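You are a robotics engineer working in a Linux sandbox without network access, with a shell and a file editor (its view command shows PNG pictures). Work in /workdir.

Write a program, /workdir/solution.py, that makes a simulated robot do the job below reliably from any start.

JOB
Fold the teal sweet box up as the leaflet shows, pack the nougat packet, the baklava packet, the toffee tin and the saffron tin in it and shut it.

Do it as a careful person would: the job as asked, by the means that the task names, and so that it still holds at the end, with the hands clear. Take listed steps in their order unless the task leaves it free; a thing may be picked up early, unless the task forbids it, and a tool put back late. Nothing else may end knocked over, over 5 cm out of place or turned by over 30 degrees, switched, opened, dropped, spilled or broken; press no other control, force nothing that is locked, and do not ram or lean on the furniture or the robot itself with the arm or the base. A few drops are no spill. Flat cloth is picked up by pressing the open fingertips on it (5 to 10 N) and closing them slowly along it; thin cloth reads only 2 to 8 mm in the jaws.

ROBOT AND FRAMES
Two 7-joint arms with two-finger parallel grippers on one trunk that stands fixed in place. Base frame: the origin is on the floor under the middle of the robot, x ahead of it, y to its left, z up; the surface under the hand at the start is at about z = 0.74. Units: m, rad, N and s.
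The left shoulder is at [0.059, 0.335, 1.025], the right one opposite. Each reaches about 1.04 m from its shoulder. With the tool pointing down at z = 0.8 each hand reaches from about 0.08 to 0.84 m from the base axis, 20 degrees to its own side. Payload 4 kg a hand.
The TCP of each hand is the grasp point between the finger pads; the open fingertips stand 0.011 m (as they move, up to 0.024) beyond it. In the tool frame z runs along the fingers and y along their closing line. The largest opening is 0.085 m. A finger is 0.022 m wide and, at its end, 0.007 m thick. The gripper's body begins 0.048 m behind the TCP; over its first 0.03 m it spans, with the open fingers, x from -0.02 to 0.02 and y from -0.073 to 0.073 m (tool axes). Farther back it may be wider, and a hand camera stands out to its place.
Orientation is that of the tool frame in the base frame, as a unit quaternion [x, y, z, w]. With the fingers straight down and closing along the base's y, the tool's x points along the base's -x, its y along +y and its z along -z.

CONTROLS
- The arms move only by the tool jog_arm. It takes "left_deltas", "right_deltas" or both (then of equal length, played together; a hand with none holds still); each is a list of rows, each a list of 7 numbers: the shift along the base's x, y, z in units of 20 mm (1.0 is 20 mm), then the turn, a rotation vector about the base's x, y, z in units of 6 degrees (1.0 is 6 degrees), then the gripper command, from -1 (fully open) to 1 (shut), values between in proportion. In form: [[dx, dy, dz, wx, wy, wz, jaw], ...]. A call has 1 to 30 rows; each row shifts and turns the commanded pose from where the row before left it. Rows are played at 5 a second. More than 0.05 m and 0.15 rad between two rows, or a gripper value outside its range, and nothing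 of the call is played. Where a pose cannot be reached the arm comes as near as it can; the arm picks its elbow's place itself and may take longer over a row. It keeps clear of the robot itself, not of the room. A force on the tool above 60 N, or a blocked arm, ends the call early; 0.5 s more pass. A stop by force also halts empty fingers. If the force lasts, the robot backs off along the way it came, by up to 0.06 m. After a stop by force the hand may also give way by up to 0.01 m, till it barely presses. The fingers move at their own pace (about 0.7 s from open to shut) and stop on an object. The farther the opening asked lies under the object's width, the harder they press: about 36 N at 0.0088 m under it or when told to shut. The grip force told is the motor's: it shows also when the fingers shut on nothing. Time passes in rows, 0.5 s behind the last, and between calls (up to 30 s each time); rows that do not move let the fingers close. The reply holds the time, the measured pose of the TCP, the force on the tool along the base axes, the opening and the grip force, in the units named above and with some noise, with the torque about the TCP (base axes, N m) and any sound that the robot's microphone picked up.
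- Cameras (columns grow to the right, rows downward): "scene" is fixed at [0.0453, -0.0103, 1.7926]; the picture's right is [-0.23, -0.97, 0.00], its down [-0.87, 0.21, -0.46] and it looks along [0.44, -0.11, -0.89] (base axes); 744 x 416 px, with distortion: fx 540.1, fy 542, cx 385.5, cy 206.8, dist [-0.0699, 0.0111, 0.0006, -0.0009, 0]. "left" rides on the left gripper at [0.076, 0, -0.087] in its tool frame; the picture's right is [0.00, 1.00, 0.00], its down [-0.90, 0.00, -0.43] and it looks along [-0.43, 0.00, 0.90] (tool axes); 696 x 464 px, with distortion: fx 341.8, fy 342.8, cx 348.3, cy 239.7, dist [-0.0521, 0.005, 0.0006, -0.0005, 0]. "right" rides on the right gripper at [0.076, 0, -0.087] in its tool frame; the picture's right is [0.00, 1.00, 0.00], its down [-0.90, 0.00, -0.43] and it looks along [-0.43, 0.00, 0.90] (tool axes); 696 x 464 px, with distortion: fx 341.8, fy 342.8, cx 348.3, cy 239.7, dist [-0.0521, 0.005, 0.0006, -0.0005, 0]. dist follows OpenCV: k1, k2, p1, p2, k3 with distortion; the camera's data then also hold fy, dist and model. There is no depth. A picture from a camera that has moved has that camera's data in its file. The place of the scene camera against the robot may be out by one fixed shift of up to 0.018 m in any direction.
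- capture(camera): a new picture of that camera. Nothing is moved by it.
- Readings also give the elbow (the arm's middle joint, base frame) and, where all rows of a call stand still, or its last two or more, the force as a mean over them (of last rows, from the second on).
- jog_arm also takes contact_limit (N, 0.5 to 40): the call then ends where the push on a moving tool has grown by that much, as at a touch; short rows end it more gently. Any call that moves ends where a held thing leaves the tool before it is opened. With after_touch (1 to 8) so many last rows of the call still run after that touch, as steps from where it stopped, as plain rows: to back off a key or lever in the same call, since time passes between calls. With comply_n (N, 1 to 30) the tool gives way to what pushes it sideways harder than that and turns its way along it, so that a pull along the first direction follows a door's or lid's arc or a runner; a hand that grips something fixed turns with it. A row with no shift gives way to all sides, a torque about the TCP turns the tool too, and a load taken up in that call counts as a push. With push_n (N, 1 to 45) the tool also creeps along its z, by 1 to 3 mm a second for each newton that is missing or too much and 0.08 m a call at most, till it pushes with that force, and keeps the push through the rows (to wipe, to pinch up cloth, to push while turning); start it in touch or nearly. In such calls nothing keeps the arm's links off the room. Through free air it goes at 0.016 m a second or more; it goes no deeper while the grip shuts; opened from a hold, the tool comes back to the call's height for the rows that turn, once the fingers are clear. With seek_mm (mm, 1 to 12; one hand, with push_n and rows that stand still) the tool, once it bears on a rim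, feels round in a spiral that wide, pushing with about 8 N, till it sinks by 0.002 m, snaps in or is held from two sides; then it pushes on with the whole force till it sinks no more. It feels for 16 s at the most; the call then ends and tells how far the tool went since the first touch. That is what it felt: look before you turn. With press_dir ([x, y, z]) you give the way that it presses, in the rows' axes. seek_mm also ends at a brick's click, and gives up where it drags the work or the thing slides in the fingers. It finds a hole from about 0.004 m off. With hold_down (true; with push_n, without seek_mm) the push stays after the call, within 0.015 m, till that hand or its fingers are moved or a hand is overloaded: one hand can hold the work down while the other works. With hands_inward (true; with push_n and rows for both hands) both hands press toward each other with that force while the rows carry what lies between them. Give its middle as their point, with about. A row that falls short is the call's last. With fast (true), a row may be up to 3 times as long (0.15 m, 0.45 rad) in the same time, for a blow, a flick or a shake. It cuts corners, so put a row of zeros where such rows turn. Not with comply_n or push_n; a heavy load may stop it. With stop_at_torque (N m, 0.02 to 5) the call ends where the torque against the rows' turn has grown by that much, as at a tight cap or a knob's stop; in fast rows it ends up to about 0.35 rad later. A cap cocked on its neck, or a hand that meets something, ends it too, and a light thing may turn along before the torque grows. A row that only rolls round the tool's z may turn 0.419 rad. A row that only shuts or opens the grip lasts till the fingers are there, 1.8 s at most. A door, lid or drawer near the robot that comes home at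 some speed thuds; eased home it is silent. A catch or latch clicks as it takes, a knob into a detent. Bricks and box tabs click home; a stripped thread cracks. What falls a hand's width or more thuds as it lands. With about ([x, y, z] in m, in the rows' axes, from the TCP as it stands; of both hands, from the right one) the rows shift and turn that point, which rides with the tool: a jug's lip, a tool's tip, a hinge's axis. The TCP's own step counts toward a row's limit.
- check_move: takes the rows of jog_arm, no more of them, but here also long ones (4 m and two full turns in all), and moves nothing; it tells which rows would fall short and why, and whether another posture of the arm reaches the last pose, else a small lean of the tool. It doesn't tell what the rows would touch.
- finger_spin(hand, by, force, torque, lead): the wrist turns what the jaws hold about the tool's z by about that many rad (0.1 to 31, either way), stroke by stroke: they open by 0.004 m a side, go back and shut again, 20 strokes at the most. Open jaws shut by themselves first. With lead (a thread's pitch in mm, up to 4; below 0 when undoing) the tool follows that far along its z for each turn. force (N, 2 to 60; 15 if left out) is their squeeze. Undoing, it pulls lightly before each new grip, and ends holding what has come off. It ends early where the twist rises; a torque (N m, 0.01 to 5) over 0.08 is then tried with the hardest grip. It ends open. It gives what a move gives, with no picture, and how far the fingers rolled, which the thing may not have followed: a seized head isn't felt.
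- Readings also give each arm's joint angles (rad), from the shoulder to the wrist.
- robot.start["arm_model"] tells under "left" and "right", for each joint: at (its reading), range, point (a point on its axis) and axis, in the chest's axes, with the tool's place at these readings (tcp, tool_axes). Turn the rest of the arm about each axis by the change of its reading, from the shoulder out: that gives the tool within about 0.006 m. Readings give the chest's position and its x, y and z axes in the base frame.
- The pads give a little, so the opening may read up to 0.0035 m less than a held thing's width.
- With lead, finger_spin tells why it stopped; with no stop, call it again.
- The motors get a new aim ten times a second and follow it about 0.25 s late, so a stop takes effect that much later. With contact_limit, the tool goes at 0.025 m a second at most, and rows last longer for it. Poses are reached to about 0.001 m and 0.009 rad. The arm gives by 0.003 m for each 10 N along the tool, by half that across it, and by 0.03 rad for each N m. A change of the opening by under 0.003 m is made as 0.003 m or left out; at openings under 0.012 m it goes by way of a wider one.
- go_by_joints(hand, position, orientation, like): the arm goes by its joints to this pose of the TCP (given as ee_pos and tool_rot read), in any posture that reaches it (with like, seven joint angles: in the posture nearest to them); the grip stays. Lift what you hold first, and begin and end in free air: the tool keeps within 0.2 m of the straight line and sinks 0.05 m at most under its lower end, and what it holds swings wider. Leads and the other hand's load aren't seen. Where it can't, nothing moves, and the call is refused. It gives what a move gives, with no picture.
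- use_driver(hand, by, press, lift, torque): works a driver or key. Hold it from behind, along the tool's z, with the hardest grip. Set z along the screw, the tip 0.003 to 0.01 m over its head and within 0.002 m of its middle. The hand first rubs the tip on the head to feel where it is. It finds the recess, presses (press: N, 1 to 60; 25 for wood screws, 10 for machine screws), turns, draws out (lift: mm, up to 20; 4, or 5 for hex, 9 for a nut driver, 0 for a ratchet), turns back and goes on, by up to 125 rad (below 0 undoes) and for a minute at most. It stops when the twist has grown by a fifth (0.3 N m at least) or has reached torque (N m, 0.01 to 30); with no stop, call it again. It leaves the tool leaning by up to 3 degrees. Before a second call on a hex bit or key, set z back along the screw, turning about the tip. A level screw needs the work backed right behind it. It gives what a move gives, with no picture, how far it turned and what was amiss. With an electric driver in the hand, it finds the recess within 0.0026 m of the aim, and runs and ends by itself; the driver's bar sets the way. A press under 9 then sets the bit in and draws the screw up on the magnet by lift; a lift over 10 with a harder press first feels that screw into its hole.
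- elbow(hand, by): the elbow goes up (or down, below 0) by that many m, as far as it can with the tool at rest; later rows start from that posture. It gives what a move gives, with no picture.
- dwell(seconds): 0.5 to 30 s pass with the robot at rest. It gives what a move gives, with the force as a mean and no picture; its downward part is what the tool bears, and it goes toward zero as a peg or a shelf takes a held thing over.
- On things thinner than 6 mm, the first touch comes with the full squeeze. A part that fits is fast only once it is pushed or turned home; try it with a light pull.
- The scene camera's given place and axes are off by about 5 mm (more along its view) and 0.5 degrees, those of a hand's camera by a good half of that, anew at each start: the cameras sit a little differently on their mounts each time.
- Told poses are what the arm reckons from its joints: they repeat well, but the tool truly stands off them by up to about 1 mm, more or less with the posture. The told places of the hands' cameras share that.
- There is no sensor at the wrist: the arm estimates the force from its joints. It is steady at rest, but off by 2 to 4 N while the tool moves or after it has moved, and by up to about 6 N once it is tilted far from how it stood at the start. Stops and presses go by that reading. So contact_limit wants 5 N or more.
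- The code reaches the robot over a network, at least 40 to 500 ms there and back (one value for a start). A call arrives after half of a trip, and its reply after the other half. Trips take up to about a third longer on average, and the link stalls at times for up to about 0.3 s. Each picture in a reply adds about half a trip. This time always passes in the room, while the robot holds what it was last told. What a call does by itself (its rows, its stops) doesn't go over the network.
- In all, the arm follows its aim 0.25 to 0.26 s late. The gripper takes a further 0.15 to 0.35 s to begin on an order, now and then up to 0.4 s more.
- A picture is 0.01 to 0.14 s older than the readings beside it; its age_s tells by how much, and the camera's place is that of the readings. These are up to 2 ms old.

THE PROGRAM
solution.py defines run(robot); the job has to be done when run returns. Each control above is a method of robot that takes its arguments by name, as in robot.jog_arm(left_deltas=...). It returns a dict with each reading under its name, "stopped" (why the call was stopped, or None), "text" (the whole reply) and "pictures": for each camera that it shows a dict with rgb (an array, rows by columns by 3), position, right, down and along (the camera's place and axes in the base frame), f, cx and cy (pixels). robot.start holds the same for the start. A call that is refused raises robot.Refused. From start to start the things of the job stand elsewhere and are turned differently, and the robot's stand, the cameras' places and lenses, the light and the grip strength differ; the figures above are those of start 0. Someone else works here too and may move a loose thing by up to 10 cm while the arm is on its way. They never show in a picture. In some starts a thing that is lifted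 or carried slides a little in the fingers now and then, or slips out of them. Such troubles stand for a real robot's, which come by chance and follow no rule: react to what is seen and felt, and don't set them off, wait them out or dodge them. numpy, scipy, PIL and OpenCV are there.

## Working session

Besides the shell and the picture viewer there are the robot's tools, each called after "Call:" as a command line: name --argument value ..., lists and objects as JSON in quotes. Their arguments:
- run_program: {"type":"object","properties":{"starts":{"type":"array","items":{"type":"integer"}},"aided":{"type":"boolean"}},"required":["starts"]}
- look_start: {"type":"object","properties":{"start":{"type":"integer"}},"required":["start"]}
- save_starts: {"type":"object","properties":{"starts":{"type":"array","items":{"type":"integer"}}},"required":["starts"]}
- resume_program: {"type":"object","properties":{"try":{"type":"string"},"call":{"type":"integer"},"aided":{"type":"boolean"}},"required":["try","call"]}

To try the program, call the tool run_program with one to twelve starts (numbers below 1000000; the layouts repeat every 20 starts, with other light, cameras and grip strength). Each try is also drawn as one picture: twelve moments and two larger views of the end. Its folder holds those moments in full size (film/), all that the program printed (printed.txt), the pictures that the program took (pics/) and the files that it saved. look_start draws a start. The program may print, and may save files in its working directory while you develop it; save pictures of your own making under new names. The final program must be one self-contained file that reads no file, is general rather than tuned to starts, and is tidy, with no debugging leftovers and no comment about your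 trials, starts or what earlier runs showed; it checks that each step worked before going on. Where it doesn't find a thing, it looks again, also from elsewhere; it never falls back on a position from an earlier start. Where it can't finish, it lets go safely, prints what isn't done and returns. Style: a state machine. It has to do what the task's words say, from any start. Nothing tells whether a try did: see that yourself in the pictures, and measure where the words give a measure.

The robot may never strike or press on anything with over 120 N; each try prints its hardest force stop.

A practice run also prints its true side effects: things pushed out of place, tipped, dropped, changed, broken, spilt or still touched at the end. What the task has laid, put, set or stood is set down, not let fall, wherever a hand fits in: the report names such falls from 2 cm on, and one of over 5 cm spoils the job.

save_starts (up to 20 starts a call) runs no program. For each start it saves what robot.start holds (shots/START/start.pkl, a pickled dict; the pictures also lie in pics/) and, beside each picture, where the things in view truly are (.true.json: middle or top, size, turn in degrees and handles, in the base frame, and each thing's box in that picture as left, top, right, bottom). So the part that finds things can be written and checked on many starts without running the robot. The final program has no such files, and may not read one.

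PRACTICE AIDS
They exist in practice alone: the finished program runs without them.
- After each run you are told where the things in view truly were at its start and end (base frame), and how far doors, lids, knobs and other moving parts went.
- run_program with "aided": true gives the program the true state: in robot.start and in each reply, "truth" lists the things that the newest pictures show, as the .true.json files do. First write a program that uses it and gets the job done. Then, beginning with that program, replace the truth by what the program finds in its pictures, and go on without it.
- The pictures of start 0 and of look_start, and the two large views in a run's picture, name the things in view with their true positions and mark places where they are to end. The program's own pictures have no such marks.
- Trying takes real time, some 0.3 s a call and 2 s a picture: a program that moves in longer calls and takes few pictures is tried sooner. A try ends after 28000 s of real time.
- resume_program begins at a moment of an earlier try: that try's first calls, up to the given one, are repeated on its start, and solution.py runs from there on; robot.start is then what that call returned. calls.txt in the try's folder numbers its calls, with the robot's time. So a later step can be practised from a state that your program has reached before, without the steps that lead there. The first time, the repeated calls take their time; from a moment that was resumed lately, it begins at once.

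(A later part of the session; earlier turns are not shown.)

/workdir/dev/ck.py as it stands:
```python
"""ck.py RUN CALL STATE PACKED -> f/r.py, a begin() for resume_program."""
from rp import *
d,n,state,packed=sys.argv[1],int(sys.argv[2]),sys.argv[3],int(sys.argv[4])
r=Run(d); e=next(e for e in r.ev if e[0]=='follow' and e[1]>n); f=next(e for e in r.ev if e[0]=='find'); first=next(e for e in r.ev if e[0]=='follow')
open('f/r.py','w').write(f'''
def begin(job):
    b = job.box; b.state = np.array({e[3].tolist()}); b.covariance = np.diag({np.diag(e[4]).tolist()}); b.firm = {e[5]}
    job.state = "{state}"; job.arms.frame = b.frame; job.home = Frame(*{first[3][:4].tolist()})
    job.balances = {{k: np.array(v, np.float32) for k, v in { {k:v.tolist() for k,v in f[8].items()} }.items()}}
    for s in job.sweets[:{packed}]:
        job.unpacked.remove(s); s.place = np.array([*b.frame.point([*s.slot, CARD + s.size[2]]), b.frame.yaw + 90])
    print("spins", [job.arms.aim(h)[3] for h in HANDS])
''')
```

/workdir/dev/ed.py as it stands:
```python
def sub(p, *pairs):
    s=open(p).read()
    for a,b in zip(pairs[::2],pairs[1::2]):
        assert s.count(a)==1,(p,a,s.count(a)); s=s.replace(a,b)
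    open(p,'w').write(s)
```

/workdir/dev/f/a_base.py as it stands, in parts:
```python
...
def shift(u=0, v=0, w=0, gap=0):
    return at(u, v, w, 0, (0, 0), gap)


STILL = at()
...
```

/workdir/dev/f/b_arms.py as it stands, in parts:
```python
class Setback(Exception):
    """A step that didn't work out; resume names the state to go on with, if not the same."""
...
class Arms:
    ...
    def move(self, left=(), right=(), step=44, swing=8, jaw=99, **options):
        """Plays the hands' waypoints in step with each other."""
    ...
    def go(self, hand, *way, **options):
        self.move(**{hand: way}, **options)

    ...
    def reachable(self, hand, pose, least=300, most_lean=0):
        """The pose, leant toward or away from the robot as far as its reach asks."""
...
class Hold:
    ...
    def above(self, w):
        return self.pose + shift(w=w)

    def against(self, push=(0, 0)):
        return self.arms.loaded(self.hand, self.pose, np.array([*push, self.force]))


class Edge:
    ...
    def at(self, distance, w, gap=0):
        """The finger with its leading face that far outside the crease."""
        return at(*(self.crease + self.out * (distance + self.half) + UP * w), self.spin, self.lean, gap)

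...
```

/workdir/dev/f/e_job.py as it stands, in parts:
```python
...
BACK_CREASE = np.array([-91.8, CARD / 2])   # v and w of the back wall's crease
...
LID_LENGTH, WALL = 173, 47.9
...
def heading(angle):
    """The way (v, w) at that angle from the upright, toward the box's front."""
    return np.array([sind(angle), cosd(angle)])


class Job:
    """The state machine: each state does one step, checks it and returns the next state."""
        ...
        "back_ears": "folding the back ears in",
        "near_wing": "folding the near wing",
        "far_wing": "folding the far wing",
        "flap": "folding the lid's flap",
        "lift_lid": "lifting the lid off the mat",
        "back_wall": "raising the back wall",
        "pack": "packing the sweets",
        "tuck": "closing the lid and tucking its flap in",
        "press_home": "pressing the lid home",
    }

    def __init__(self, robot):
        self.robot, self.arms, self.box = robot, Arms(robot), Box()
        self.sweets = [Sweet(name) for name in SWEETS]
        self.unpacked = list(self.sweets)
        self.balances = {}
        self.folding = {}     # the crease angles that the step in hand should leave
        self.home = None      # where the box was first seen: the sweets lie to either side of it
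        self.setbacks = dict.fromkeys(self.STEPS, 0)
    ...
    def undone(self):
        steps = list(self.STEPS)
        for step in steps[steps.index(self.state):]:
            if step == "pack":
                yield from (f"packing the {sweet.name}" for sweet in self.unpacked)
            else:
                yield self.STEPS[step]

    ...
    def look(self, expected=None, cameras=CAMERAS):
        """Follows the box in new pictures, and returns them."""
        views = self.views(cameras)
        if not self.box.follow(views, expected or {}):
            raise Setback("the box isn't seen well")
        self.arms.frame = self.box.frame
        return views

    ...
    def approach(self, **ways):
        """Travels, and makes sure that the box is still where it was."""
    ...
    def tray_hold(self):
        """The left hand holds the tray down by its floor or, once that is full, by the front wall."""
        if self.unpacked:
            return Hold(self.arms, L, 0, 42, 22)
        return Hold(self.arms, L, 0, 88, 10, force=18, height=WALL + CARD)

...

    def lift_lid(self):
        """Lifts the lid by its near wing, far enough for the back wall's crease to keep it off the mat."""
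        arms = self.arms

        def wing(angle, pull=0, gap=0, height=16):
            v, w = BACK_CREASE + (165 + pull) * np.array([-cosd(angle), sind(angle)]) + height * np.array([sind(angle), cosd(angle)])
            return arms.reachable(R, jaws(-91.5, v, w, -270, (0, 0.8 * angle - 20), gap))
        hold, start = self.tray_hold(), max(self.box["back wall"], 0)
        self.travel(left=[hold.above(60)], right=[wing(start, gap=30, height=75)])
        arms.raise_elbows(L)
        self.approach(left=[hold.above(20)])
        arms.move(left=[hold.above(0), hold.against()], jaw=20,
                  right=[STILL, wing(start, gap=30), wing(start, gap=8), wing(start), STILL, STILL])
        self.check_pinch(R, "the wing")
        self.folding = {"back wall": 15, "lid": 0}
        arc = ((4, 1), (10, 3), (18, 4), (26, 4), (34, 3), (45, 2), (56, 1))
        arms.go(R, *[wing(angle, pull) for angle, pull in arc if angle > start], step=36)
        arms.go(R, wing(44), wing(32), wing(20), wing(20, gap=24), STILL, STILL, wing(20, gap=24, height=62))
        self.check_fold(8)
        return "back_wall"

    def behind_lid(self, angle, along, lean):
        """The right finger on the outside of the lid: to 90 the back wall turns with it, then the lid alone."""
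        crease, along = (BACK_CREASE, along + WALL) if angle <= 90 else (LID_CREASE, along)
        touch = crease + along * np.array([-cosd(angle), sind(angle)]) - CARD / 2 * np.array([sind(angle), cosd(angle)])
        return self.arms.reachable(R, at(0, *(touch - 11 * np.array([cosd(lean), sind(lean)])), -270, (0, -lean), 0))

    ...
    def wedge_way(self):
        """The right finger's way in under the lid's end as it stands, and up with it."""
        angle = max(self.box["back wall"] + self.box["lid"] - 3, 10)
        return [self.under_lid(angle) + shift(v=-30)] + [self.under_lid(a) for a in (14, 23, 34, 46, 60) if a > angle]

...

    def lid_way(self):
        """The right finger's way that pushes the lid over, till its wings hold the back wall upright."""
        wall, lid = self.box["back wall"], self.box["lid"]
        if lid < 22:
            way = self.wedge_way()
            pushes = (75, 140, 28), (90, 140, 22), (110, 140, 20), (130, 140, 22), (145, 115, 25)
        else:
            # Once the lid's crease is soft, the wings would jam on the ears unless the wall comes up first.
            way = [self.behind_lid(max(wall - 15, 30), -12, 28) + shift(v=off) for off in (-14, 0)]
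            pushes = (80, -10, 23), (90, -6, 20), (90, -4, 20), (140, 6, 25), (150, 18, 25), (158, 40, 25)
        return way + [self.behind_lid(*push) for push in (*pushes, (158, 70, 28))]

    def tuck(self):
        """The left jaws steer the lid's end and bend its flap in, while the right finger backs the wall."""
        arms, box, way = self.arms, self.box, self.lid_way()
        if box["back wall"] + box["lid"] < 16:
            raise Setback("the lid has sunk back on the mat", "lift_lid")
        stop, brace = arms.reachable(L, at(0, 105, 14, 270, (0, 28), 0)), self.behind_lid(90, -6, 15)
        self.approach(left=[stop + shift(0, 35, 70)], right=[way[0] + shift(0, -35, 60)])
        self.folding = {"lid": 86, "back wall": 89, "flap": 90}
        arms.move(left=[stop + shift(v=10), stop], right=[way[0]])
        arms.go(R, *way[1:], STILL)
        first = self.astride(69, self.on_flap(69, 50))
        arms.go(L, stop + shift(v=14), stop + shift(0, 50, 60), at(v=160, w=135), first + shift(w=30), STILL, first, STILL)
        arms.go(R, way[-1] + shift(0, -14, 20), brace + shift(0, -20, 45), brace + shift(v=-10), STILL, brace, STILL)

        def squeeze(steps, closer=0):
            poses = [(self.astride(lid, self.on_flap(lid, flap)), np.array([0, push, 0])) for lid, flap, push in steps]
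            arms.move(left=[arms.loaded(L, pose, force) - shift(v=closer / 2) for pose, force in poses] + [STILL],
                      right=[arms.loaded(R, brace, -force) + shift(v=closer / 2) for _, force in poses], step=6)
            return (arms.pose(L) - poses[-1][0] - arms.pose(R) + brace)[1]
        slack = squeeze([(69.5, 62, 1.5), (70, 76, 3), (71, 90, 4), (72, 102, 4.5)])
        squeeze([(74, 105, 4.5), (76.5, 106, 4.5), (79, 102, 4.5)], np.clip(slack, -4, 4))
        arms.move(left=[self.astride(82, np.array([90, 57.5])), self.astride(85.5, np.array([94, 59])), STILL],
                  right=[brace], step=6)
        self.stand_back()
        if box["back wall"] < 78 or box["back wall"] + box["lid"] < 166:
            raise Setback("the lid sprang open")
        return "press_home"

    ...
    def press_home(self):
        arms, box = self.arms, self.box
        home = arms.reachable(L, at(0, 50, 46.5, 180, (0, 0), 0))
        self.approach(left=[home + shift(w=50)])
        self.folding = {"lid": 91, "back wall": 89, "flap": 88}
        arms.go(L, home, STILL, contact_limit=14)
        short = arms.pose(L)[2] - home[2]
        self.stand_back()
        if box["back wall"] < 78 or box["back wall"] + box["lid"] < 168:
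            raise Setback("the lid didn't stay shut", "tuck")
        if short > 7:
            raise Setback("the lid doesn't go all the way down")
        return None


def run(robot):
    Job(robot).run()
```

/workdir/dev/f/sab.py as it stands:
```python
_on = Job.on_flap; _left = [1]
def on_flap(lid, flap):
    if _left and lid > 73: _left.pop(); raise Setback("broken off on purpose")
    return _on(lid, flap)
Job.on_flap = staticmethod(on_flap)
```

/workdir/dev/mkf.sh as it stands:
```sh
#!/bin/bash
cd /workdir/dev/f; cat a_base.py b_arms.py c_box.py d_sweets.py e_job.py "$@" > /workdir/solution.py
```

View /workdir/runs/044_start60/film.png

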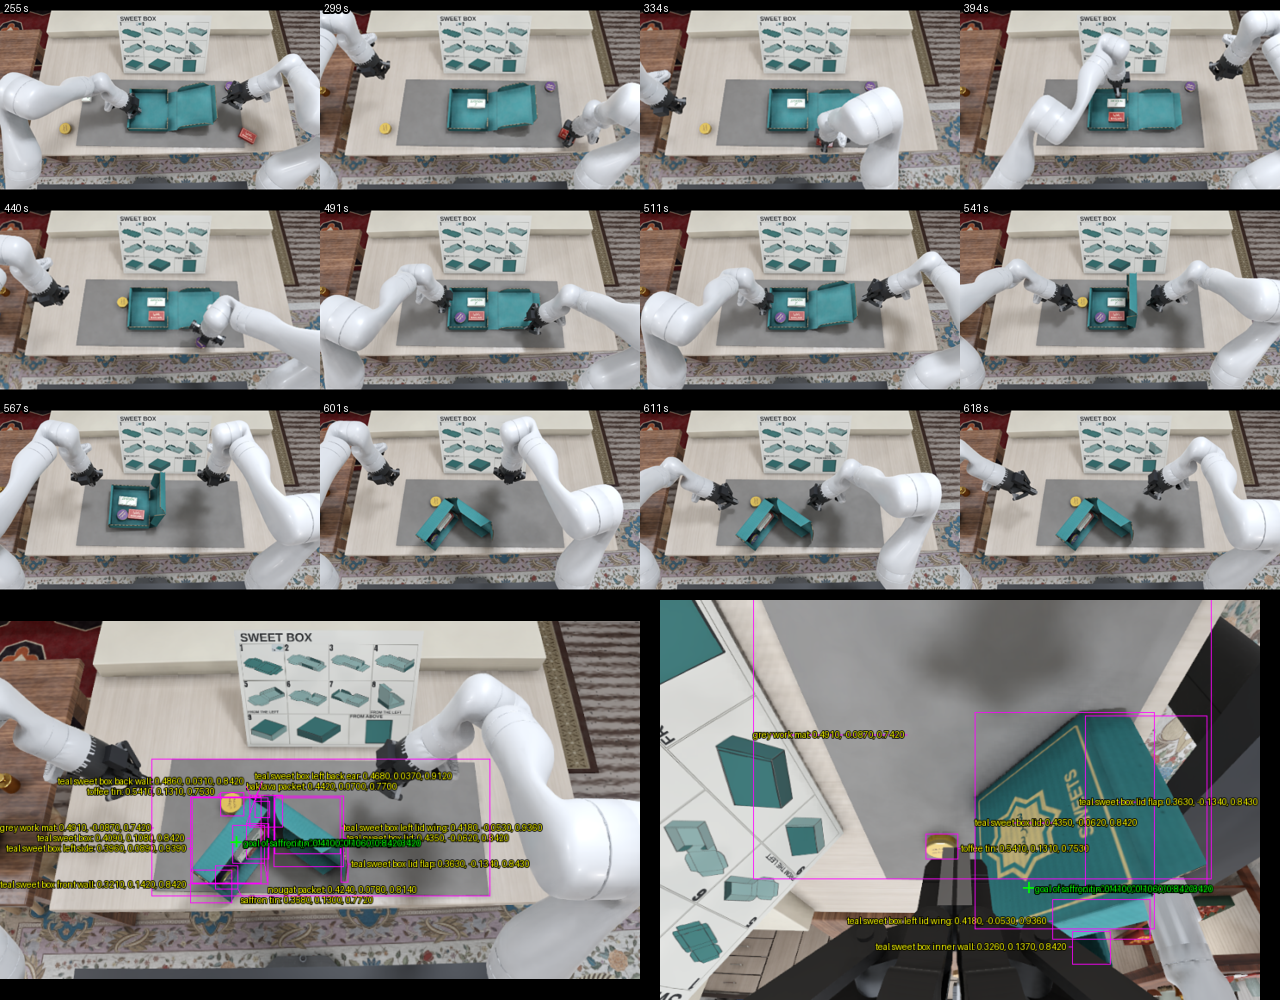

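```bash
cd /workdir/dev
python3 - <<'E'
from ed import sub
import re
s=open('f/e_job.py').read()
a=s.index('    def lid_way(self):'); b=s.index('    def tuck(self):')
s=s[:a]+s[b:]; open('f/e_job.py','w').write(s)
sub('f/e_job.py',
'''        "press_home": "pressing the lid home",
''', '''        "press_home": "pressing the lid home",
        "reopen": "laying the lid back to close it anew",
''',
'''        steps = list(self.STEPS)
        for step in steps[steps.index(self.state):]:
''', '''        steps = list(self.STEPS)
        for step in steps[steps.index("tuck" if self.state == "reopen" else self.state):-1]:
''',
'''        arms, box, way = self.arms, self.box, self.lid_way()
        if box["back wall"] + box["lid"] < 16:
            raise Setback("the lid has sunk back on the mat", "lift_lid")
''', '''        arms, box = self.arms, self.box
        if self.lid_slope() < 16:
            raise Setback("the lid has sunk back on the mat", "lift_lid")
        if box["lid"] > 24:
            raise Setback("the lid's crease is bent already", "reopen")
        pushes = (75, 140, 28), (90, 140, 22), (110, 140, 20), (130, 140, 22), (145, 115, 25), (158, 70, 28)
        way = self.wedge_way() + [self.behind_lid(*push) for push in pushes]
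''',
'raise Setback("the lid sprang open")', 'raise Setback("the lid sprang open", "reopen")',
'''raise Setback("the lid didn't stay shut", "tuck")''', '''raise Setback("the lid didn't stay shut", "reopen")''',
'''        return None

''', '''        return None

    def reopen(self):
        """Lays a lid that has sprung open flat again: with its crease bent, its wings would jam on the back ears."""
        arms, hold = self.arms, self.tray_hold()
        way = [arms.reachable(R, at(0, *(BACK_CREASE + 190 * heading(angle)), -270, (0, -6), 0))
               for angle in np.linspace(min(self.lid_slope() - 66, 35), -89, 8)]
        self.approach(left=[hold.above(20)], right=[way[0] + shift(w=70)])
        self.folding = {"back wall": 6, "lid": 10, "flap": 46}
        arms.move(left=[hold.above(0), hold.against()], right=[STILL, way[0]])
        arms.go(R, *way[1:], STILL, STILL, way[-1] + shift(0, 15, 90), step=30)
        self.look(self.folding)
        self.folding = {}
        if self.box["lid"] > 24:
            raise Setback("the lid didn't stay down")
        return "lift_lid"

''',
'''    def lift_lid(self):
''', '''    def lid_slope(self):
        """How far the lid's end is raised, as seen from the back wall's crease."""
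        return self.box["back wall"] + self.box["lid"] * LID_LENGTH / (WALL + LID_LENGTH)

    def lift_lid(self):
''',
'hold, start = self.tray_hold(), max(self.box["back wall"], 0)', 'hold, start = self.tray_hold(), max(self.lid_slope(), 0)',
'angle = max(self.box["back wall"] + self.box["lid"] - 3, 10)', 'angle = max(self.lid_slope() - 3, 10)')
E
python3 ck.py 044_start60 35 tuck 4; grep -c . /workdir/runs/044_start60/calls.txt; sed -n '364,369p' /workdir/runs/044_start60/calls.txt; grep -n "== tuck" /workdir/runs/037_start7[57]/log.txt /workdir/runs/037_start60/log.txt
```

```text
423
364 533.7 s jog_arm
365 533.8 s capture
366 534.0 s capture
367 534.1 s capture
368 540.7 s jog_arm
369 540.8 s capture
/workdir/runs/037_start75/log.txt:261:== tuck call 302 t530
/workdir/runs/037_start77/log.txt:213:== tuck call 250 t378
/workdir/runs/037_start60/log.txt:215:== tuck call 252 t378Traceback (most recent call last):
  File "/workdir/dev/ck.py", line 4, in <module>
    r=Run(d); e=next(e for e in r.ev if e[0]=='follow' and e[1]>n); f=next(e for e in r.ev if e[0]=='find'); first=next(e for e in r.ev if e[0]=='follow')
                                                                      ~~~~^^^^^^^^^^^^^^^^^^^^^^^^^^^^^^^^^
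StopIteration
```

```bash
cd /workdir/dev; cat > f/sab.py <<'E'
_as = Job.astride; _left = [1]
def astride(self, lid, *a):
    if _left and lid > (73, 81)[int(self.robot.start["left_ee_pos"][0] * 1e4) % 2]:
        _left.pop(); raise Setback(f"broken off on purpose at {lid}")
    return _as(self, lid, *a)
Job.astride = astride
E
./mkf.sh h.py; python3 fake2.py $(seq 0 19) 2>&1 | grep -iE "setback|not done|shut|Trace|Error" | sort | uniq -c; ./mkf.sh h.py sab.py; python3 fake2.py 5 9 2>&1 | grep -iE "setback|not done|shut|Trace|Error|reopen"
```

```text
     20 The box is folded, packed and shut.
Setback in closing the lid and tucking its flap in: broken off on purpose at 74
Setback in closing the lid and tucking its flap in: the lid's crease is bent already
== reopen call 139 t346
The box is folded, packed and shut.
Setback in closing the lid and tucking its flap in: broken off on purpose at 74
Setback in closing the lid and tucking its flap in: the lid's crease is bent already
== reopen call 139 t347
The box is folded, packed and shut.
```

Call:
run_program --starts '[81,84,85,87,89,93]' --aided true

```text
start 81: the program ran to its end; ended at 567 s after 333 calls; force stops 0; side effects: none; picture: runs/045_start81/film.png
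truly, at the start (base frame, m): teal sweet box middle [0.609, -0.049, 0.745], turned 179.0 degrees; nougat packet middle [0.66, 0.301, 0.752], turned 169.0 degrees; teal sweet box inside top [0.609, -0.05, 0.747], turned 179.0 degrees; baklava packet middle [0.556, -0.463, 0.754], turned 33.0 degrees; toffee tin middle [0.442, 0.175, 0.754], turned -81.0 degrees; saffron tin middle [0.735, -0.407, 0.753], turned 77.0 degrees; teal sweet box right lid wing middle [0.496, -0.277, 0.745], turned to 0.0 degrees (shut 90.0, open 0.0); teal sweet box lid flap middle [0.605, -0.381, 0.745], turned to 0.0 degrees (shut 90.0, open 0.0); teal sweet box lid middle [0.606, -0.275, 0.745], turned to 0.0 degrees (shut 90.0, open 0.0); teal sweet box right front ear middle [0.49, 0.07, 0.745], turned to -0.0 degrees (shut 90.0, open 0.0); teal sweet box inner wall middle [0.612, 0.121, 0.745], turned to 0.0 degrees (shut 90.0, open 0.0); teal sweet box wall top middle [0.611, 0.095, 0.745], turned to 0.0 degrees (shut 90.0, open 0.0); teal sweet box front wall middle [0.611, 0.067, 0.745], turned to -0.0 degrees (shut 90.0, open 0.0); teal sweet box right back ear middle [0.487, -0.162, 0.745], turned to 0.0 degrees (shut 90.0, open 0.0); teal sweet box back wall middle [0.608, -0.164, 0.745], turned to -0.0 degrees (shut 90.0, open 0.0); teal sweet box left lid wing middle [0.717, -0.279, 0.745], turned to 0.0 degrees (shut 90.0, open 0.0)
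truly, at the end (base frame, m): teal sweet box wall top middle [0.612, 0.037, 0.793], turned to 91.7 degrees (shut 90.0, open 0.0); teal sweet box lid flap middle [0.611, 0.028, 0.775], turned to 87.2 degrees (shut 90.0, open 0.0); teal sweet box front wall middle [0.612, 0.04, 0.77], turned to 89.4 degrees (shut 90.0, open 0.0); teal sweet box inner wall middle [0.612, 0.033, 0.77], turned to 87.4 degrees (shut 90.0, open 0.0); teal sweet box lid middle [0.609, -0.059, 0.794], turned to 92.3 degrees (shut 90.0, open 0.0); teal sweet box right lid wing middle [0.517, -0.053, 0.775], turned to 87.7 degrees (shut 90.0, open 0.0); teal sweet box right side middle [0.513, -0.049, 0.77], turned to 89.4 degrees (shut 90.0, open 0.0); teal sweet box left lid wing middle [0.702, -0.058, 0.775], turned to 87.7 degrees (shut 90.0, open 0.0); teal sweet box left side middle [0.706, -0.054, 0.77], turned to 89.4 degrees (shut 90.0, open 0.0); grey work mat middle [0.608, -0.108, 0.742], turned -91.0 degrees; teal sweet box back wall middle [0.607, -0.144, 0.77], turned to 87.3 degrees (shut 90.0, open 0.0); box leaflet middle [0.917, -0.073, 0.873], turned -93.0 degrees
truly, parts that move: teal sweet box right lid wing turns from 90 (shut) to 0 (open) degrees: 0 at the start, 0 to 90.4 on the way, 87.7 at the end; teal sweet box lid flap turns from 90 (shut) to 0 (open) degrees: 0 at the start, 0 to 101.4 on the way, 87.2 at the end; teal sweet box lid turns from 90 (shut) to 0 (open) degrees: 0 at the start, -6.2 to 92.3 on the way, 92.3 at the end; teal sweet box right front ear turns from 90 (shut) to 0 (open) degrees: -0 at the start, -0 to 169.4 on the way, 89.6 at the end; teal sweet box inner wall turns from 90 (shut) to 0 (open) degrees: 0 at the start, 0 to 110.6 on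 the way, 87.4 at the end; teal sweet box wall top turns from 90 (shut) to 0 (open) degrees: 0 at the start, 0 to 117.2 on the way, 91.7 at the end; teal sweet box front wall turns from 90 (shut) to 0 (open) degrees: -0 at the start, -0 to 90.5 on the way, 89.4 at the end; teal sweet box right back ear turns from 90 (shut) to 0 (open) degrees: 0 at the start, 0 to 172 on the way, 89.3 at the end

start 84: the program ran to its end; ended at 726 s after 386 calls; force stops 0; side effects: none; picture: runs/045_start84/film.png
truly, at the start (base frame, m): teal sweet box middle [0.447, 0.043, 0.745], turned 180.0 degrees; nougat packet middle [0.382, 0.39, 0.753], turned -159.0 degrees; teal sweet box inside top [0.447, 0.041, 0.747], turned 180.0 degrees; baklava packet middle [0.491, -0.435, 0.752], turned 58.0 degrees; toffee tin middle [0.503, 0.393, 0.752], turned -148.0 degrees; saffron tin middle [0.401, -0.362, 0.753], turned 63.0 degrees; teal sweet box inner wall middle [0.448, 0.213, 0.745], turned to 0.0 degrees (shut 90.0, open 0.0); teal sweet box left front ear middle [0.569, 0.16, 0.745], turned to -0.0 degrees (shut 90.0, open 0.0); teal sweet box wall top middle [0.448, 0.186, 0.745], turned to -0.0 degrees (shut 90.0, open 0.0); teal sweet box front wall middle [0.448, 0.159, 0.745], turned to -0.0 degrees (shut 90.0, open 0.0); teal sweet box lid middle [0.446, -0.183, 0.745], turned to 0.0 degrees (shut 90.0, open 0.0); teal sweet box back wall middle [0.447, -0.073, 0.745], turned to -0.0 degrees (shut 90.0, open 0.0); teal sweet box right lid wing middle [0.335, -0.186, 0.745], turned to 0.0 degrees (shut 90.0, open 0.0); teal sweet box left lid wing middle [0.557, -0.187, 0.745], turned to 0.0 degrees (shut 90.0, open 0.0); teal sweet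 box lid flap middle [0.446, -0.289, 0.745], turned to 0.0 degrees (shut 90.0, open 0.0); teal sweet box right back ear middle [0.326, -0.071, 0.745], turned to 0.0 degrees (shut 90.0, open 0.0)
truly, at the end (base frame, m): teal sweet box middle [0.447, 0.042, 0.745], turned -180.0 degrees; nougat packet middle [0.483, 0.008, 0.757], turned -90.0 degrees; teal sweet box inside top [0.447, 0.04, 0.747], turned -180.0 degrees; baklava packet middle [0.412, 0.007, 0.757], turned 90.0 degrees; toffee tin middle [0.485, 0.084, 0.756], turned -119.0 degrees; saffron tin middle [0.41, 0.082, 0.756], turned 34.0 degrees; teal sweet box wall top middle [0.447, 0.13, 0.793], turned to 92.2 degrees (shut 90.0, open 0.0); teal sweet box front wall middle [0.447, 0.134, 0.77], turned to 89.4 degrees (shut 90.0, open 0.0); teal sweet box inner wall middle [0.447, 0.127, 0.77], turned to 87.0 degrees (shut 90.0, open 0.0); teal sweet box left front ear middle [0.514, 0.131, 0.77], turned to 89.6 degrees (shut 90.0, open 0.0); teal sweet box lid flap middle [0.448, -0.273, 0.815], turned to 50.3 degrees (shut 90.0, open 0.0); teal sweet box right front ear middle [0.379, 0.13, 0.77], turned to 89.6 degrees (shut 90.0, open 0.0); teal sweet box left side middle [0.544, 0.042, 0.77], turned to 89.4 degrees (shut 90.0, open 0.0); teal sweet box right side middle [0.35, 0.041, 0.77], turned to 89.4 degrees (shut 90.0, open 0.0); teal sweet box lid middle [0.448, -0.181, 0.777], turned to -1.1 degrees (shut 90.0, open 0.0); teal sweet box left lid wing middle [0.541, -0.179, 0.796], turned to 85.6 degrees (shut 90.0, open 0.0)
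truly, parts that move: teal sweet box inner wall turns from 90 (shut) to 0 (open) degrees: 0 at the start, 0 to 109 on the way, 87 at the end; teal sweet box left front ear turns from 90 (shut) to 0 (open) degrees: -0 at the start, -0 to 167.1 on the way, 89.6 at the end; teal sweet box wall top turns from 90 (shut) to 0 (open) degrees: -0 at the start, -0 to 115.3 on the way, 92.2 at the end; teal sweet box front wall turns from 90 (shut) to 0 (open) degrees: -0 at the start, -0 to 90.5 on the way, 89.4 at the end; teal sweet box lid turns from 90 (shut) to 0 (open) degrees: 0 at the start, -15.8 to 71.5 on the way, -1.1 at the end; teal sweet box back wall turns from 90 (shut) to 0 (open) degrees: -0 at the start, -0.3 to 90.5 on the way, 2.8 at the end; teal sweet box right lid wing turns from 90 (shut) to 0 (open) degrees: 0 at the start, 0 to 90.5 on the way, 87.4 at the end; teal sweet box left lid wing turns from 90 (shut) to 0 (open) degrees: 0 at the start, 0 to 87.4 on the way, 85.6 at the end

start 85: the program ran to its end; ended at 751 s after 417 calls; force stops 0; side effects: none; picture: runs/045_start85/film.png
truly, at the start (base frame, m): teal sweet box middle [0.649, 0.129, 0.745], turned 177.0 degrees; nougat packet middle [0.604, 0.545, 0.75], turned 36.0 degrees; teal sweet box inside top [0.649, 0.128, 0.747], turned 177.0 degrees; baklava packet middle [0.61, -0.377, 0.75], turned 9.0 degrees; toffee tin middle [0.731, 0.431, 0.753], turned 42.0 degrees; saffron tin middle [0.658, -0.282, 0.753], turned -64.0 degrees; teal sweet box right lid wing middle [0.528, -0.095, 0.745], turned to 0.0 degrees (shut 90.0, open 0.0); teal sweet box right front ear middle [0.534, 0.252, 0.745], turned to -0.0 degrees (shut 90.0, open 0.0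); teal sweet box right back ear middle [0.523, 0.019, 0.745], turned to 0.0 degrees (shut 90.0, open 0.0); teal sweet box right side middle [0.528, 0.135, 0.745], turned to 0.0 degrees (shut 90.0, open 0.0); teal sweet box lid middle [0.639, -0.097, 0.745], turned to 0.0 degrees (shut 90.0, open 0.0); teal sweet box inner wall middle [0.656, 0.299, 0.745], turned to 0.0 degrees (shut 90.0, open 0.0); teal sweet box wall top middle [0.655, 0.272, 0.745], turned to -0.0 degrees (shut 90.0, open 0.0); teal sweet box front wall middle [0.654, 0.245, 0.745], turned to -0.0 degrees (shut 90.0, open 0.0); teal sweet box lid flap middle [0.634, -0.203, 0.745], turned to 0.0 degrees (shut 90.0, open 0.0); teal sweet box back wall middle [0.644, 0.014, 0.745], turned to -0.0 degrees (shut 90.0, open 0.0)
truly, at the end (base frame, m): teal sweet box middle [0.645, 0.131, 0.745], turned 176.0 degrees; nougat packet middle [0.679, 0.092, 0.757], turned 85.0 degrees; teal sweet box inside top [0.645, 0.129, 0.747], turned 176.0 degrees; baklava packet middle [0.608, 0.101, 0.757], turned -94.0 degrees; toffee tin middle [0.687, 0.172, 0.756], turned 78.0 degrees; saffron tin middle [0.61, 0.172, 0.756], turned -101.0 degrees; teal sweet box wall top middle [0.652, 0.219, 0.793], turned to 90.9 degrees (shut 90.0, open 0.0); teal sweet box front wall middle [0.652, 0.222, 0.77], turned to 89.4 degrees (shut 90.0, open 0.0); teal sweet box inner wall middle [0.652, 0.215, 0.77], turned to 88.3 degrees (shut 90.0, open 0.0); teal sweet box right front ear middle [0.585, 0.224, 0.77], turned to 89.6 degrees (shut 90.0, open 0.0); teal sweet box right lid wing middle [0.535, -0.087, 0.784], turned to 86.1 degrees (shut 90.0, open 0.0); teal sweet box right side middle [0.549, 0.138,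 0.77], turned to 89.3 degrees (shut 90.0, open 0.0); teal sweet box left side middle [0.742, 0.123, 0.77], turned to 89.3 degrees (shut 90.0, open 0.0); teal sweet box lid flap middle [0.62, -0.191, 0.787], turned to 48.6 degrees (shut 90.0, open 0.0); teal sweet box lid middle [0.628, -0.093, 0.765], turned to -11.0 degrees (shut 90.0, open 0.0); grey work mat middle [0.646, 0.07, 0.742], turned -93.0 degrees
truly, parts that move: teal sweet box right lid wing turns from 90 (shut) to 0 (open) degrees: 0 at the start, 0 to 90.6 on the way, 86.1 at the end; teal sweet box right front ear turns from 90 (shut) to 0 (open) degrees: -0 at the start, -0 to 169.2 on the way, 89.6 at the end; teal sweet box right back ear turns from 90 (shut) to 0 (open) degrees: 0 at the start, 0 to 172 on the way, 90.1 at the end; teal sweet box right side turns from 90 (shut) to 0 (open) degrees: 0 at the start, 0 to 90.9 on the way, 89.3 at the end; teal sweet box lid turns from 90 (shut) to 0 (open) degrees: 0 at the start, -28.8 to 71.3 on the way, -11 at the end; teal sweet box inner wall turns from 90 (shut) to 0 (open) degrees: 0 at the start, 0 to 109.3 on the way, 88.3 at the end; teal sweet box wall top turns from 90 (shut) to 0 (open) degrees: -0 at the start, -0 to 115.7 on the way, 90.9 at the end; teal sweet box front wall turns from 90 (shut) to 0 (open) degrees: -0 at the start, -0 to 90.6 on the way, 89.4 at the end

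start 87: the program ran to its end; ended at 531 s after 320 calls; force stops 0; side effects: none; picture: runs/045_start87/film.png
truly, at the start (base frame, m): teal sweet box middle [0.656, 0.044, 0.745], turned 179.0 degrees; nougat packet middle [0.564, 0.391, 0.753], turned -37.0 degrees; teal sweet box inside top [0.656, 0.042, 0.747], turned 179.0 degrees; baklava packet middle [0.486, -0.383, 0.754], turned 114.0 degrees; toffee tin middle [0.724, 0.28, 0.753], turned -132.0 degrees; saffron tin middle [0.571, -0.39, 0.753], turned -74.0 degrees; teal sweet box right lid wing middle [0.543, -0.184, 0.745], turned to 0.0 degrees (shut 90.0, open 0.0); teal sweet box right back ear middle [0.535, -0.07, 0.745], turned to 0.0 degrees (shut 90.0, open 0.0); teal sweet box lid middle [0.654, -0.182, 0.745], turned to 0.0 degrees (shut 90.0, open 0.0); teal sweet box lid flap middle [0.653, -0.288, 0.745], turned to 0.0 degrees (shut 90.0, open 0.0); teal sweet box back wall middle [0.655, -0.072, 0.745], turned to -0.0 degrees (shut 90.0, open 0.0); teal sweet box right front ear middle [0.537, 0.163, 0.745], turned to -0.0 degrees (shut 90.0, open 0.0); grey work mat middle [0.656, -0.016, 0.742], turned -91.0 degrees; teal sweet box inner wall middle [0.658, 0.214, 0.745], turned to 0.0 degrees (shut 90.0, open 0.0); teal sweet box right side middle [0.536, 0.045, 0.745], turned to 0.0 degrees (shut 90.0, open 0.0); teal sweet box wall top middle [0.658, 0.187, 0.745], turned to -0.0 degrees (shut 90.0, open 0.0)
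truly, at the end (base frame, m): teal sweet box middle [0.657, 0.043, 0.745], turned 179.0 degrees; teal sweet box inside top [0.657, 0.041, 0.747], turned 179.0 degrees; teal sweet box wall top middle [0.659, 0.132, 0.794], turned to 89.8 degrees (shut 90.0, open 0.0); teal sweet box front wall middle [0.659, 0.135, 0.77], turned to 89.4 degrees (shut 90.0, open 0.0); teal sweet box inner wall middle [0.659, 0.128, 0.77], turned to 89.4 degrees (shut 90.0, open 0.0); teal sweet box lid flap middle [0.659, 0.123, 0.771], turned to 86.1 degrees (shut 90.0, open 0.0); teal sweet box back wall middle [0.656, -0.05, 0.77], turned to 87.4 degrees (shut 90.0, open 0.0); teal sweet box left back ear middle [0.726, -0.047, 0.77], turned to 89.4 degrees (shut 90.0, open 0.0); teal sweet box lid middle [0.657, 0.036, 0.792], turned to 93.5 degrees (shut 90.0, open 0.0); teal sweet box left side middle [0.754, 0.041, 0.77], turned to 89.3 degrees (shut 90.0, open 0.0); teal sweet box left lid wing middle [0.75, 0.037, 0.773], turned to 87.7 degrees (shut 90.0, open 0.0); grey work mat middle [0.656, -0.016, 0.742], turned -91.0 degrees; teal sweet box right lid wing middle [0.564, 0.041, 0.773], turned to 87.7 degrees (shut 90.0, open 0.0); teal sweet box right side middle [0.561, 0.045, 0.77], turned to 89.3 degrees (shut 90.0, open 0.0); box leaflet middle [0.963, -0.033, 0.873], turned -91.0 degrees
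truly, parts that move: teal sweet box right lid wing turns from 90 (shut) to 0 (open) degrees: 0 at the start, 0 to 90.2 on the way, 87.7 at the end; teal sweet box right back ear turns from 90 (shut) to 0 (open) degrees: 0 at the start, 0 to 172 on the way, 89.4 at the end; teal sweet box lid turns from 90 (shut) to 0 (open) degrees: 0 at the start, -4.6 to 93.5 on the way, 93.5 at the end; teal sweet box lid flap turns from 90 (shut) to 0 (open) degrees: 0 at the start, 0 to 101.1 on the way, 86.1 at the end; teal sweet box back wall turns from 90 (shut) to 0 (open) degrees: -0 at the start, -0.1 to 90.5 on the way, 87.4 at the end; teal sweet box right front ear turns from 90 (shut) to 0 (open) degrees: -0 at the start, -0 to 170.9 on the way, 89.6 at the end; teal sweet box inner wall turns from 90 (shut) to 0 (open) degrees: 0 at the start, 0 to 110.5 on the way, 89.4 at the end; teal sweet box right side turns from 90 (shut) to 0 (open) degrees: 0 at the start, 0 to 90.2 on the way, 89.3 at the end

start 89: the program ran to its end; ended at 650 s after 326 calls; force stops 0; side effects: none; picture: runs/045_start89/film.png
truly, at the start (base frame, m): teal sweet box middle [0.493, 0.194, 0.745], turned -177.0 degrees; nougat packet middle [0.433, 0.478, 0.754], turned -38.0 degrees; teal sweet box inside top [0.494, 0.192, 0.747], turned -177.0 degrees; baklava packet middle [0.39, -0.247, 0.754], turned -143.0 degrees; toffee tin middle [0.608, 0.481, 0.753], turned 85.0 degrees; saffron tin middle [0.585, -0.336, 0.749], turned -106.0 degrees; teal sweet box lid middle [0.504, -0.032, 0.745], turned to 0.0 degrees (shut 90.0, open 0.0); teal sweet box right lid wing middle [0.394, -0.041, 0.745], turned to 0.0 degrees (shut 90.0, open 0.0);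 teal sweet box lid flap middle [0.509, -0.138, 0.745], turned to 0.0 degrees (shut 90.0, open 0.0); teal sweet box back wall middle [0.499, 0.078, 0.745], turned to -0.0 degrees (shut 90.0, open 0.0); teal sweet box right back ear middle [0.379, 0.073, 0.745], turned to 0.0 degrees (shut 90.0, open 0.0); teal sweet box left lid wing middle [0.615, -0.03, 0.745], turned to 0.0 degrees (shut 90.0, open 0.0); teal sweet box right front ear middle [0.367, 0.305, 0.745], turned to -0.0 degrees (shut 90.0, open 0.0); teal sweet box inner wall middle [0.485, 0.363, 0.745], turned to 0.0 degrees (shut 90.0, open 0.0); teal sweet box wall top middle [0.487, 0.337, 0.745], turned to -0.0 degrees (shut 90.0, open 0.0); teal sweet box front wall middle [0.488, 0.309, 0.745], turned to -0.0 degrees (shut 90.0, open 0.0)
truly, at the end (base frame, m): teal sweet box middle [0.491, 0.191, 0.745], turned -178.0 degrees; teal sweet box inside top [0.491, 0.19, 0.747], turned -178.0 degrees; teal sweet box wall top middle [0.487, 0.28, 0.793], turned to 92.1 degrees (shut 90.0, open 0.0); teal sweet box front wall middle [0.487, 0.283, 0.77], turned to 89.4 degrees (shut 90.0, open 0.0); teal sweet box inner wall middle [0.488, 0.276, 0.77], turned to 87.1 degrees (shut 90.0, open 0.0); teal sweet box lid flap middle [0.488, 0.271, 0.77], turned to 85.9 degrees (shut 90.0, open 0.0); teal sweet box back wall middle [0.494, 0.099, 0.77], turned to 87.4 degrees (shut 90.0, open 0.0); teal sweet box left back ear middle [0.563, 0.105, 0.77], turned to 89.4 degrees (shut 90.0, open 0.0); teal sweet box lid middle [0.491, 0.184, 0.792], turned to 93.8 degrees (shut 90.0, open 0.0); teal sweet box left side middle [0.587, 0.195, 0.77], turned to 89.4 degrees (shut 90.0, open 0.0); teal sweet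 box left lid wing middle [0.583, 0.19, 0.773], turned to 87.8 degrees (shut 90.0, open 0.0); grey work mat middle [0.496, 0.134, 0.742], turned -87.0 degrees; teal sweet box right lid wing middle [0.398, 0.184, 0.773], turned to 87.8 degrees (shut 90.0, open 0.0); teal sweet box right side middle [0.394, 0.188, 0.77], turned to 89.4 degrees (shut 90.0, open 0.0); box leaflet middle [0.823, 0.122, 0.873], turned -93.0 degrees
truly, parts that move: teal sweet box lid turns from 90 (shut) to 0 (open) degrees: 0 at the start, -1 to 93.8 on the way, 93.8 at the end; teal sweet box right lid wing turns from 90 (shut) to 0 (open) degrees: 0 at the start, 0 to 89.8 on the way, 87.8 at the end; teal sweet box lid flap turns from 90 (shut) to 0 (open) degrees: 0 at the start, 0 to 99.3 on the way, 85.9 at the end; teal sweet box back wall turns from 90 (shut) to 0 (open) degrees: -0 at the start, -0 to 90.5 on the way, 87.4 at the end; teal sweet box right back ear turns from 90 (shut) to 0 (open) degrees: 0 at the start, 0 to 172 on the way, 89.4 at the end; teal sweet box left lid wing turns from 90 (shut) to 0 (open) degrees: 0 at the start, 0 to 87.8 on the way, 87.8 at the end; teal sweet box right front ear turns from 90 (shut) to 0 (open) degrees: -0 at the start, -0 to 169.9 on the way, 89.6 at the end; teal sweet box inner wall turns from 90 (shut) to 0 (open) degrees: 0 at the start, 0 to 109.9 on the way, 87.1 at the end

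start 93: the program ran to its end; ended at 495 s after 329 calls; force stops 0; side effects: none; picture: runs/045_start93/film.png
truly, at the start (base frame, m): teal sweet box middle [0.633, 0.126, 0.745], turned -180.0 degrees; nougat packet middle [0.52, 0.397, 0.754], turned 27.0 degrees; teal sweet box inside top [0.633, 0.125, 0.747], turned -180.0 degrees; baklava packet middle [0.497, -0.253, 0.754], turned 56.0 degrees; toffee tin middle [0.681, 0.43, 0.753], turned 101.0 degrees; saffron tin middle [0.61, -0.3, 0.753], turned 15.0 degrees; teal sweet box inner wall middle [0.632, 0.296, 0.745], turned to 0.0 degrees (shut 90.0, open 0.0); teal sweet box wall top middle [0.632, 0.269, 0.745], turned to -0.0 degrees (shut 90.0, open 0.0); teal sweet box right front ear middle [0.512, 0.243, 0.745], turned to -0.0 degrees (shut 90.0, open 0.0); teal sweet box front wall middle [0.632, 0.242, 0.745], turned to -0.0 degrees (shut 90.0, open 0.0); teal sweet box right lid wing middle [0.524, -0.104, 0.745], turned to 0.0 degrees (shut 90.0, open 0.0); teal sweet box lid middle [0.635, -0.1, 0.745], turned to 0.0 degrees (shut 90.0, open 0.0); teal sweet box lid flap middle [0.636, -0.206, 0.745], turned to 0.0 degrees (shut 90.0, open 0.0); teal sweet box right side middle [0.512, 0.125, 0.745], turned to 0.0 degrees (shut 90.0, open 0.0); teal sweet box left front ear middle [0.753, 0.245, 0.745], turned to -0.0 degrees (shut 90.0, open 0.0); teal sweet box right back ear middle [0.513, 0.01, 0.745], turned to 0.0 degrees (shut 90.0, open 0.0)
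truly, at the end (base frame, m): teal sweet box middle [0.631, 0.133, 0.745], turned 179.0 degrees; teal sweet box inside top [0.631, 0.131, 0.747], turned 179.0 degrees; teal sweet box wall top middle [0.633, 0.221, 0.793], turned to 90.5 degrees (shut 90.0, open 0.0); teal sweet box front wall middle [0.633, 0.224, 0.77], turned to 89.4 degrees (shut 90.0, open 0.0); teal sweet box inner wall middle [0.633, 0.217, 0.77], turned to 88.6 degrees (shut 90.0, open 0.0); teal sweet box lid flap middle [0.633, 0.213, 0.771], turned to 86.2 degrees (shut 90.0, open 0.0); teal sweet box back wall middle [0.629, 0.04, 0.77], turned to 87.4 degrees (shut 90.0, open 0.0); teal sweet box left back ear middle [0.699, 0.043, 0.77], turned to 89.4 degrees (shut 90.0, open 0.0); teal sweet box lid middle [0.631, 0.125, 0.792], turned to 93.5 degrees (shut 90.0, open 0.0); grey work mat middle [0.633, 0.067, 0.742], turned -90.0 degrees; teal sweet box left side middle [0.728, 0.13, 0.77], turned to 89.3 degrees (shut 90.0, open 0.0); teal sweet box left lid wing middle [0.724, 0.126, 0.773], turned to 87.7 degrees (shut 90.0, open 0.0); teal sweet box right lid wing middle [0.539, 0.13, 0.773], turned to 87.7 degrees (shut 90.0, open 0.0); teal sweet box right side middle [0.535, 0.135, 0.77], turned to 89.3 degrees (shut 90.0, open 0.0); box leaflet middle [0.955, 0.057, 0.873], turned -86.0 degrees
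truly, parts that move: teal sweet box inner wall turns from 90 (shut) to 0 (open) degrees: 0 at the start, -1 to 108.7 on the way, 88.6 at the end; teal sweet box wall top turns from 90 (shut) to 0 (open) degrees: -0 at the start, -0 to 111.8 on the way, 90.5 at the end; teal sweet box right front ear turns from 90 (shut) to 0 (open) degrees: -0 at the start, -0 to 170.7 on the way, 89.6 at the end; teal sweet box front wall turns from 90 (shut) to 0 (open) degrees: -0 at the start, -0 to 90.6 on the way, 89.4 at the end; teal sweet box right lid wing turns from 90 (shut) to 0 (open) degrees: 0 at the start, 0 to 90.1 on the way, 87.7 at the end; teal sweet box lid turns from 90 (shut) to 0 (open) degrees: 0 at the start, -1 to 93.5 on the way, 93.5 at the end; teal sweet box lid flap turns from 90 (shut) to 0 (open) degrees: 0 at the start, 0 to 100.3 on the way, 86.2 at the end; teal sweet box right side turns from 90 (shut) to 0 (open) degrees: 0 at the start, 0 to 90.5 on the way, 89.3 at the end
```

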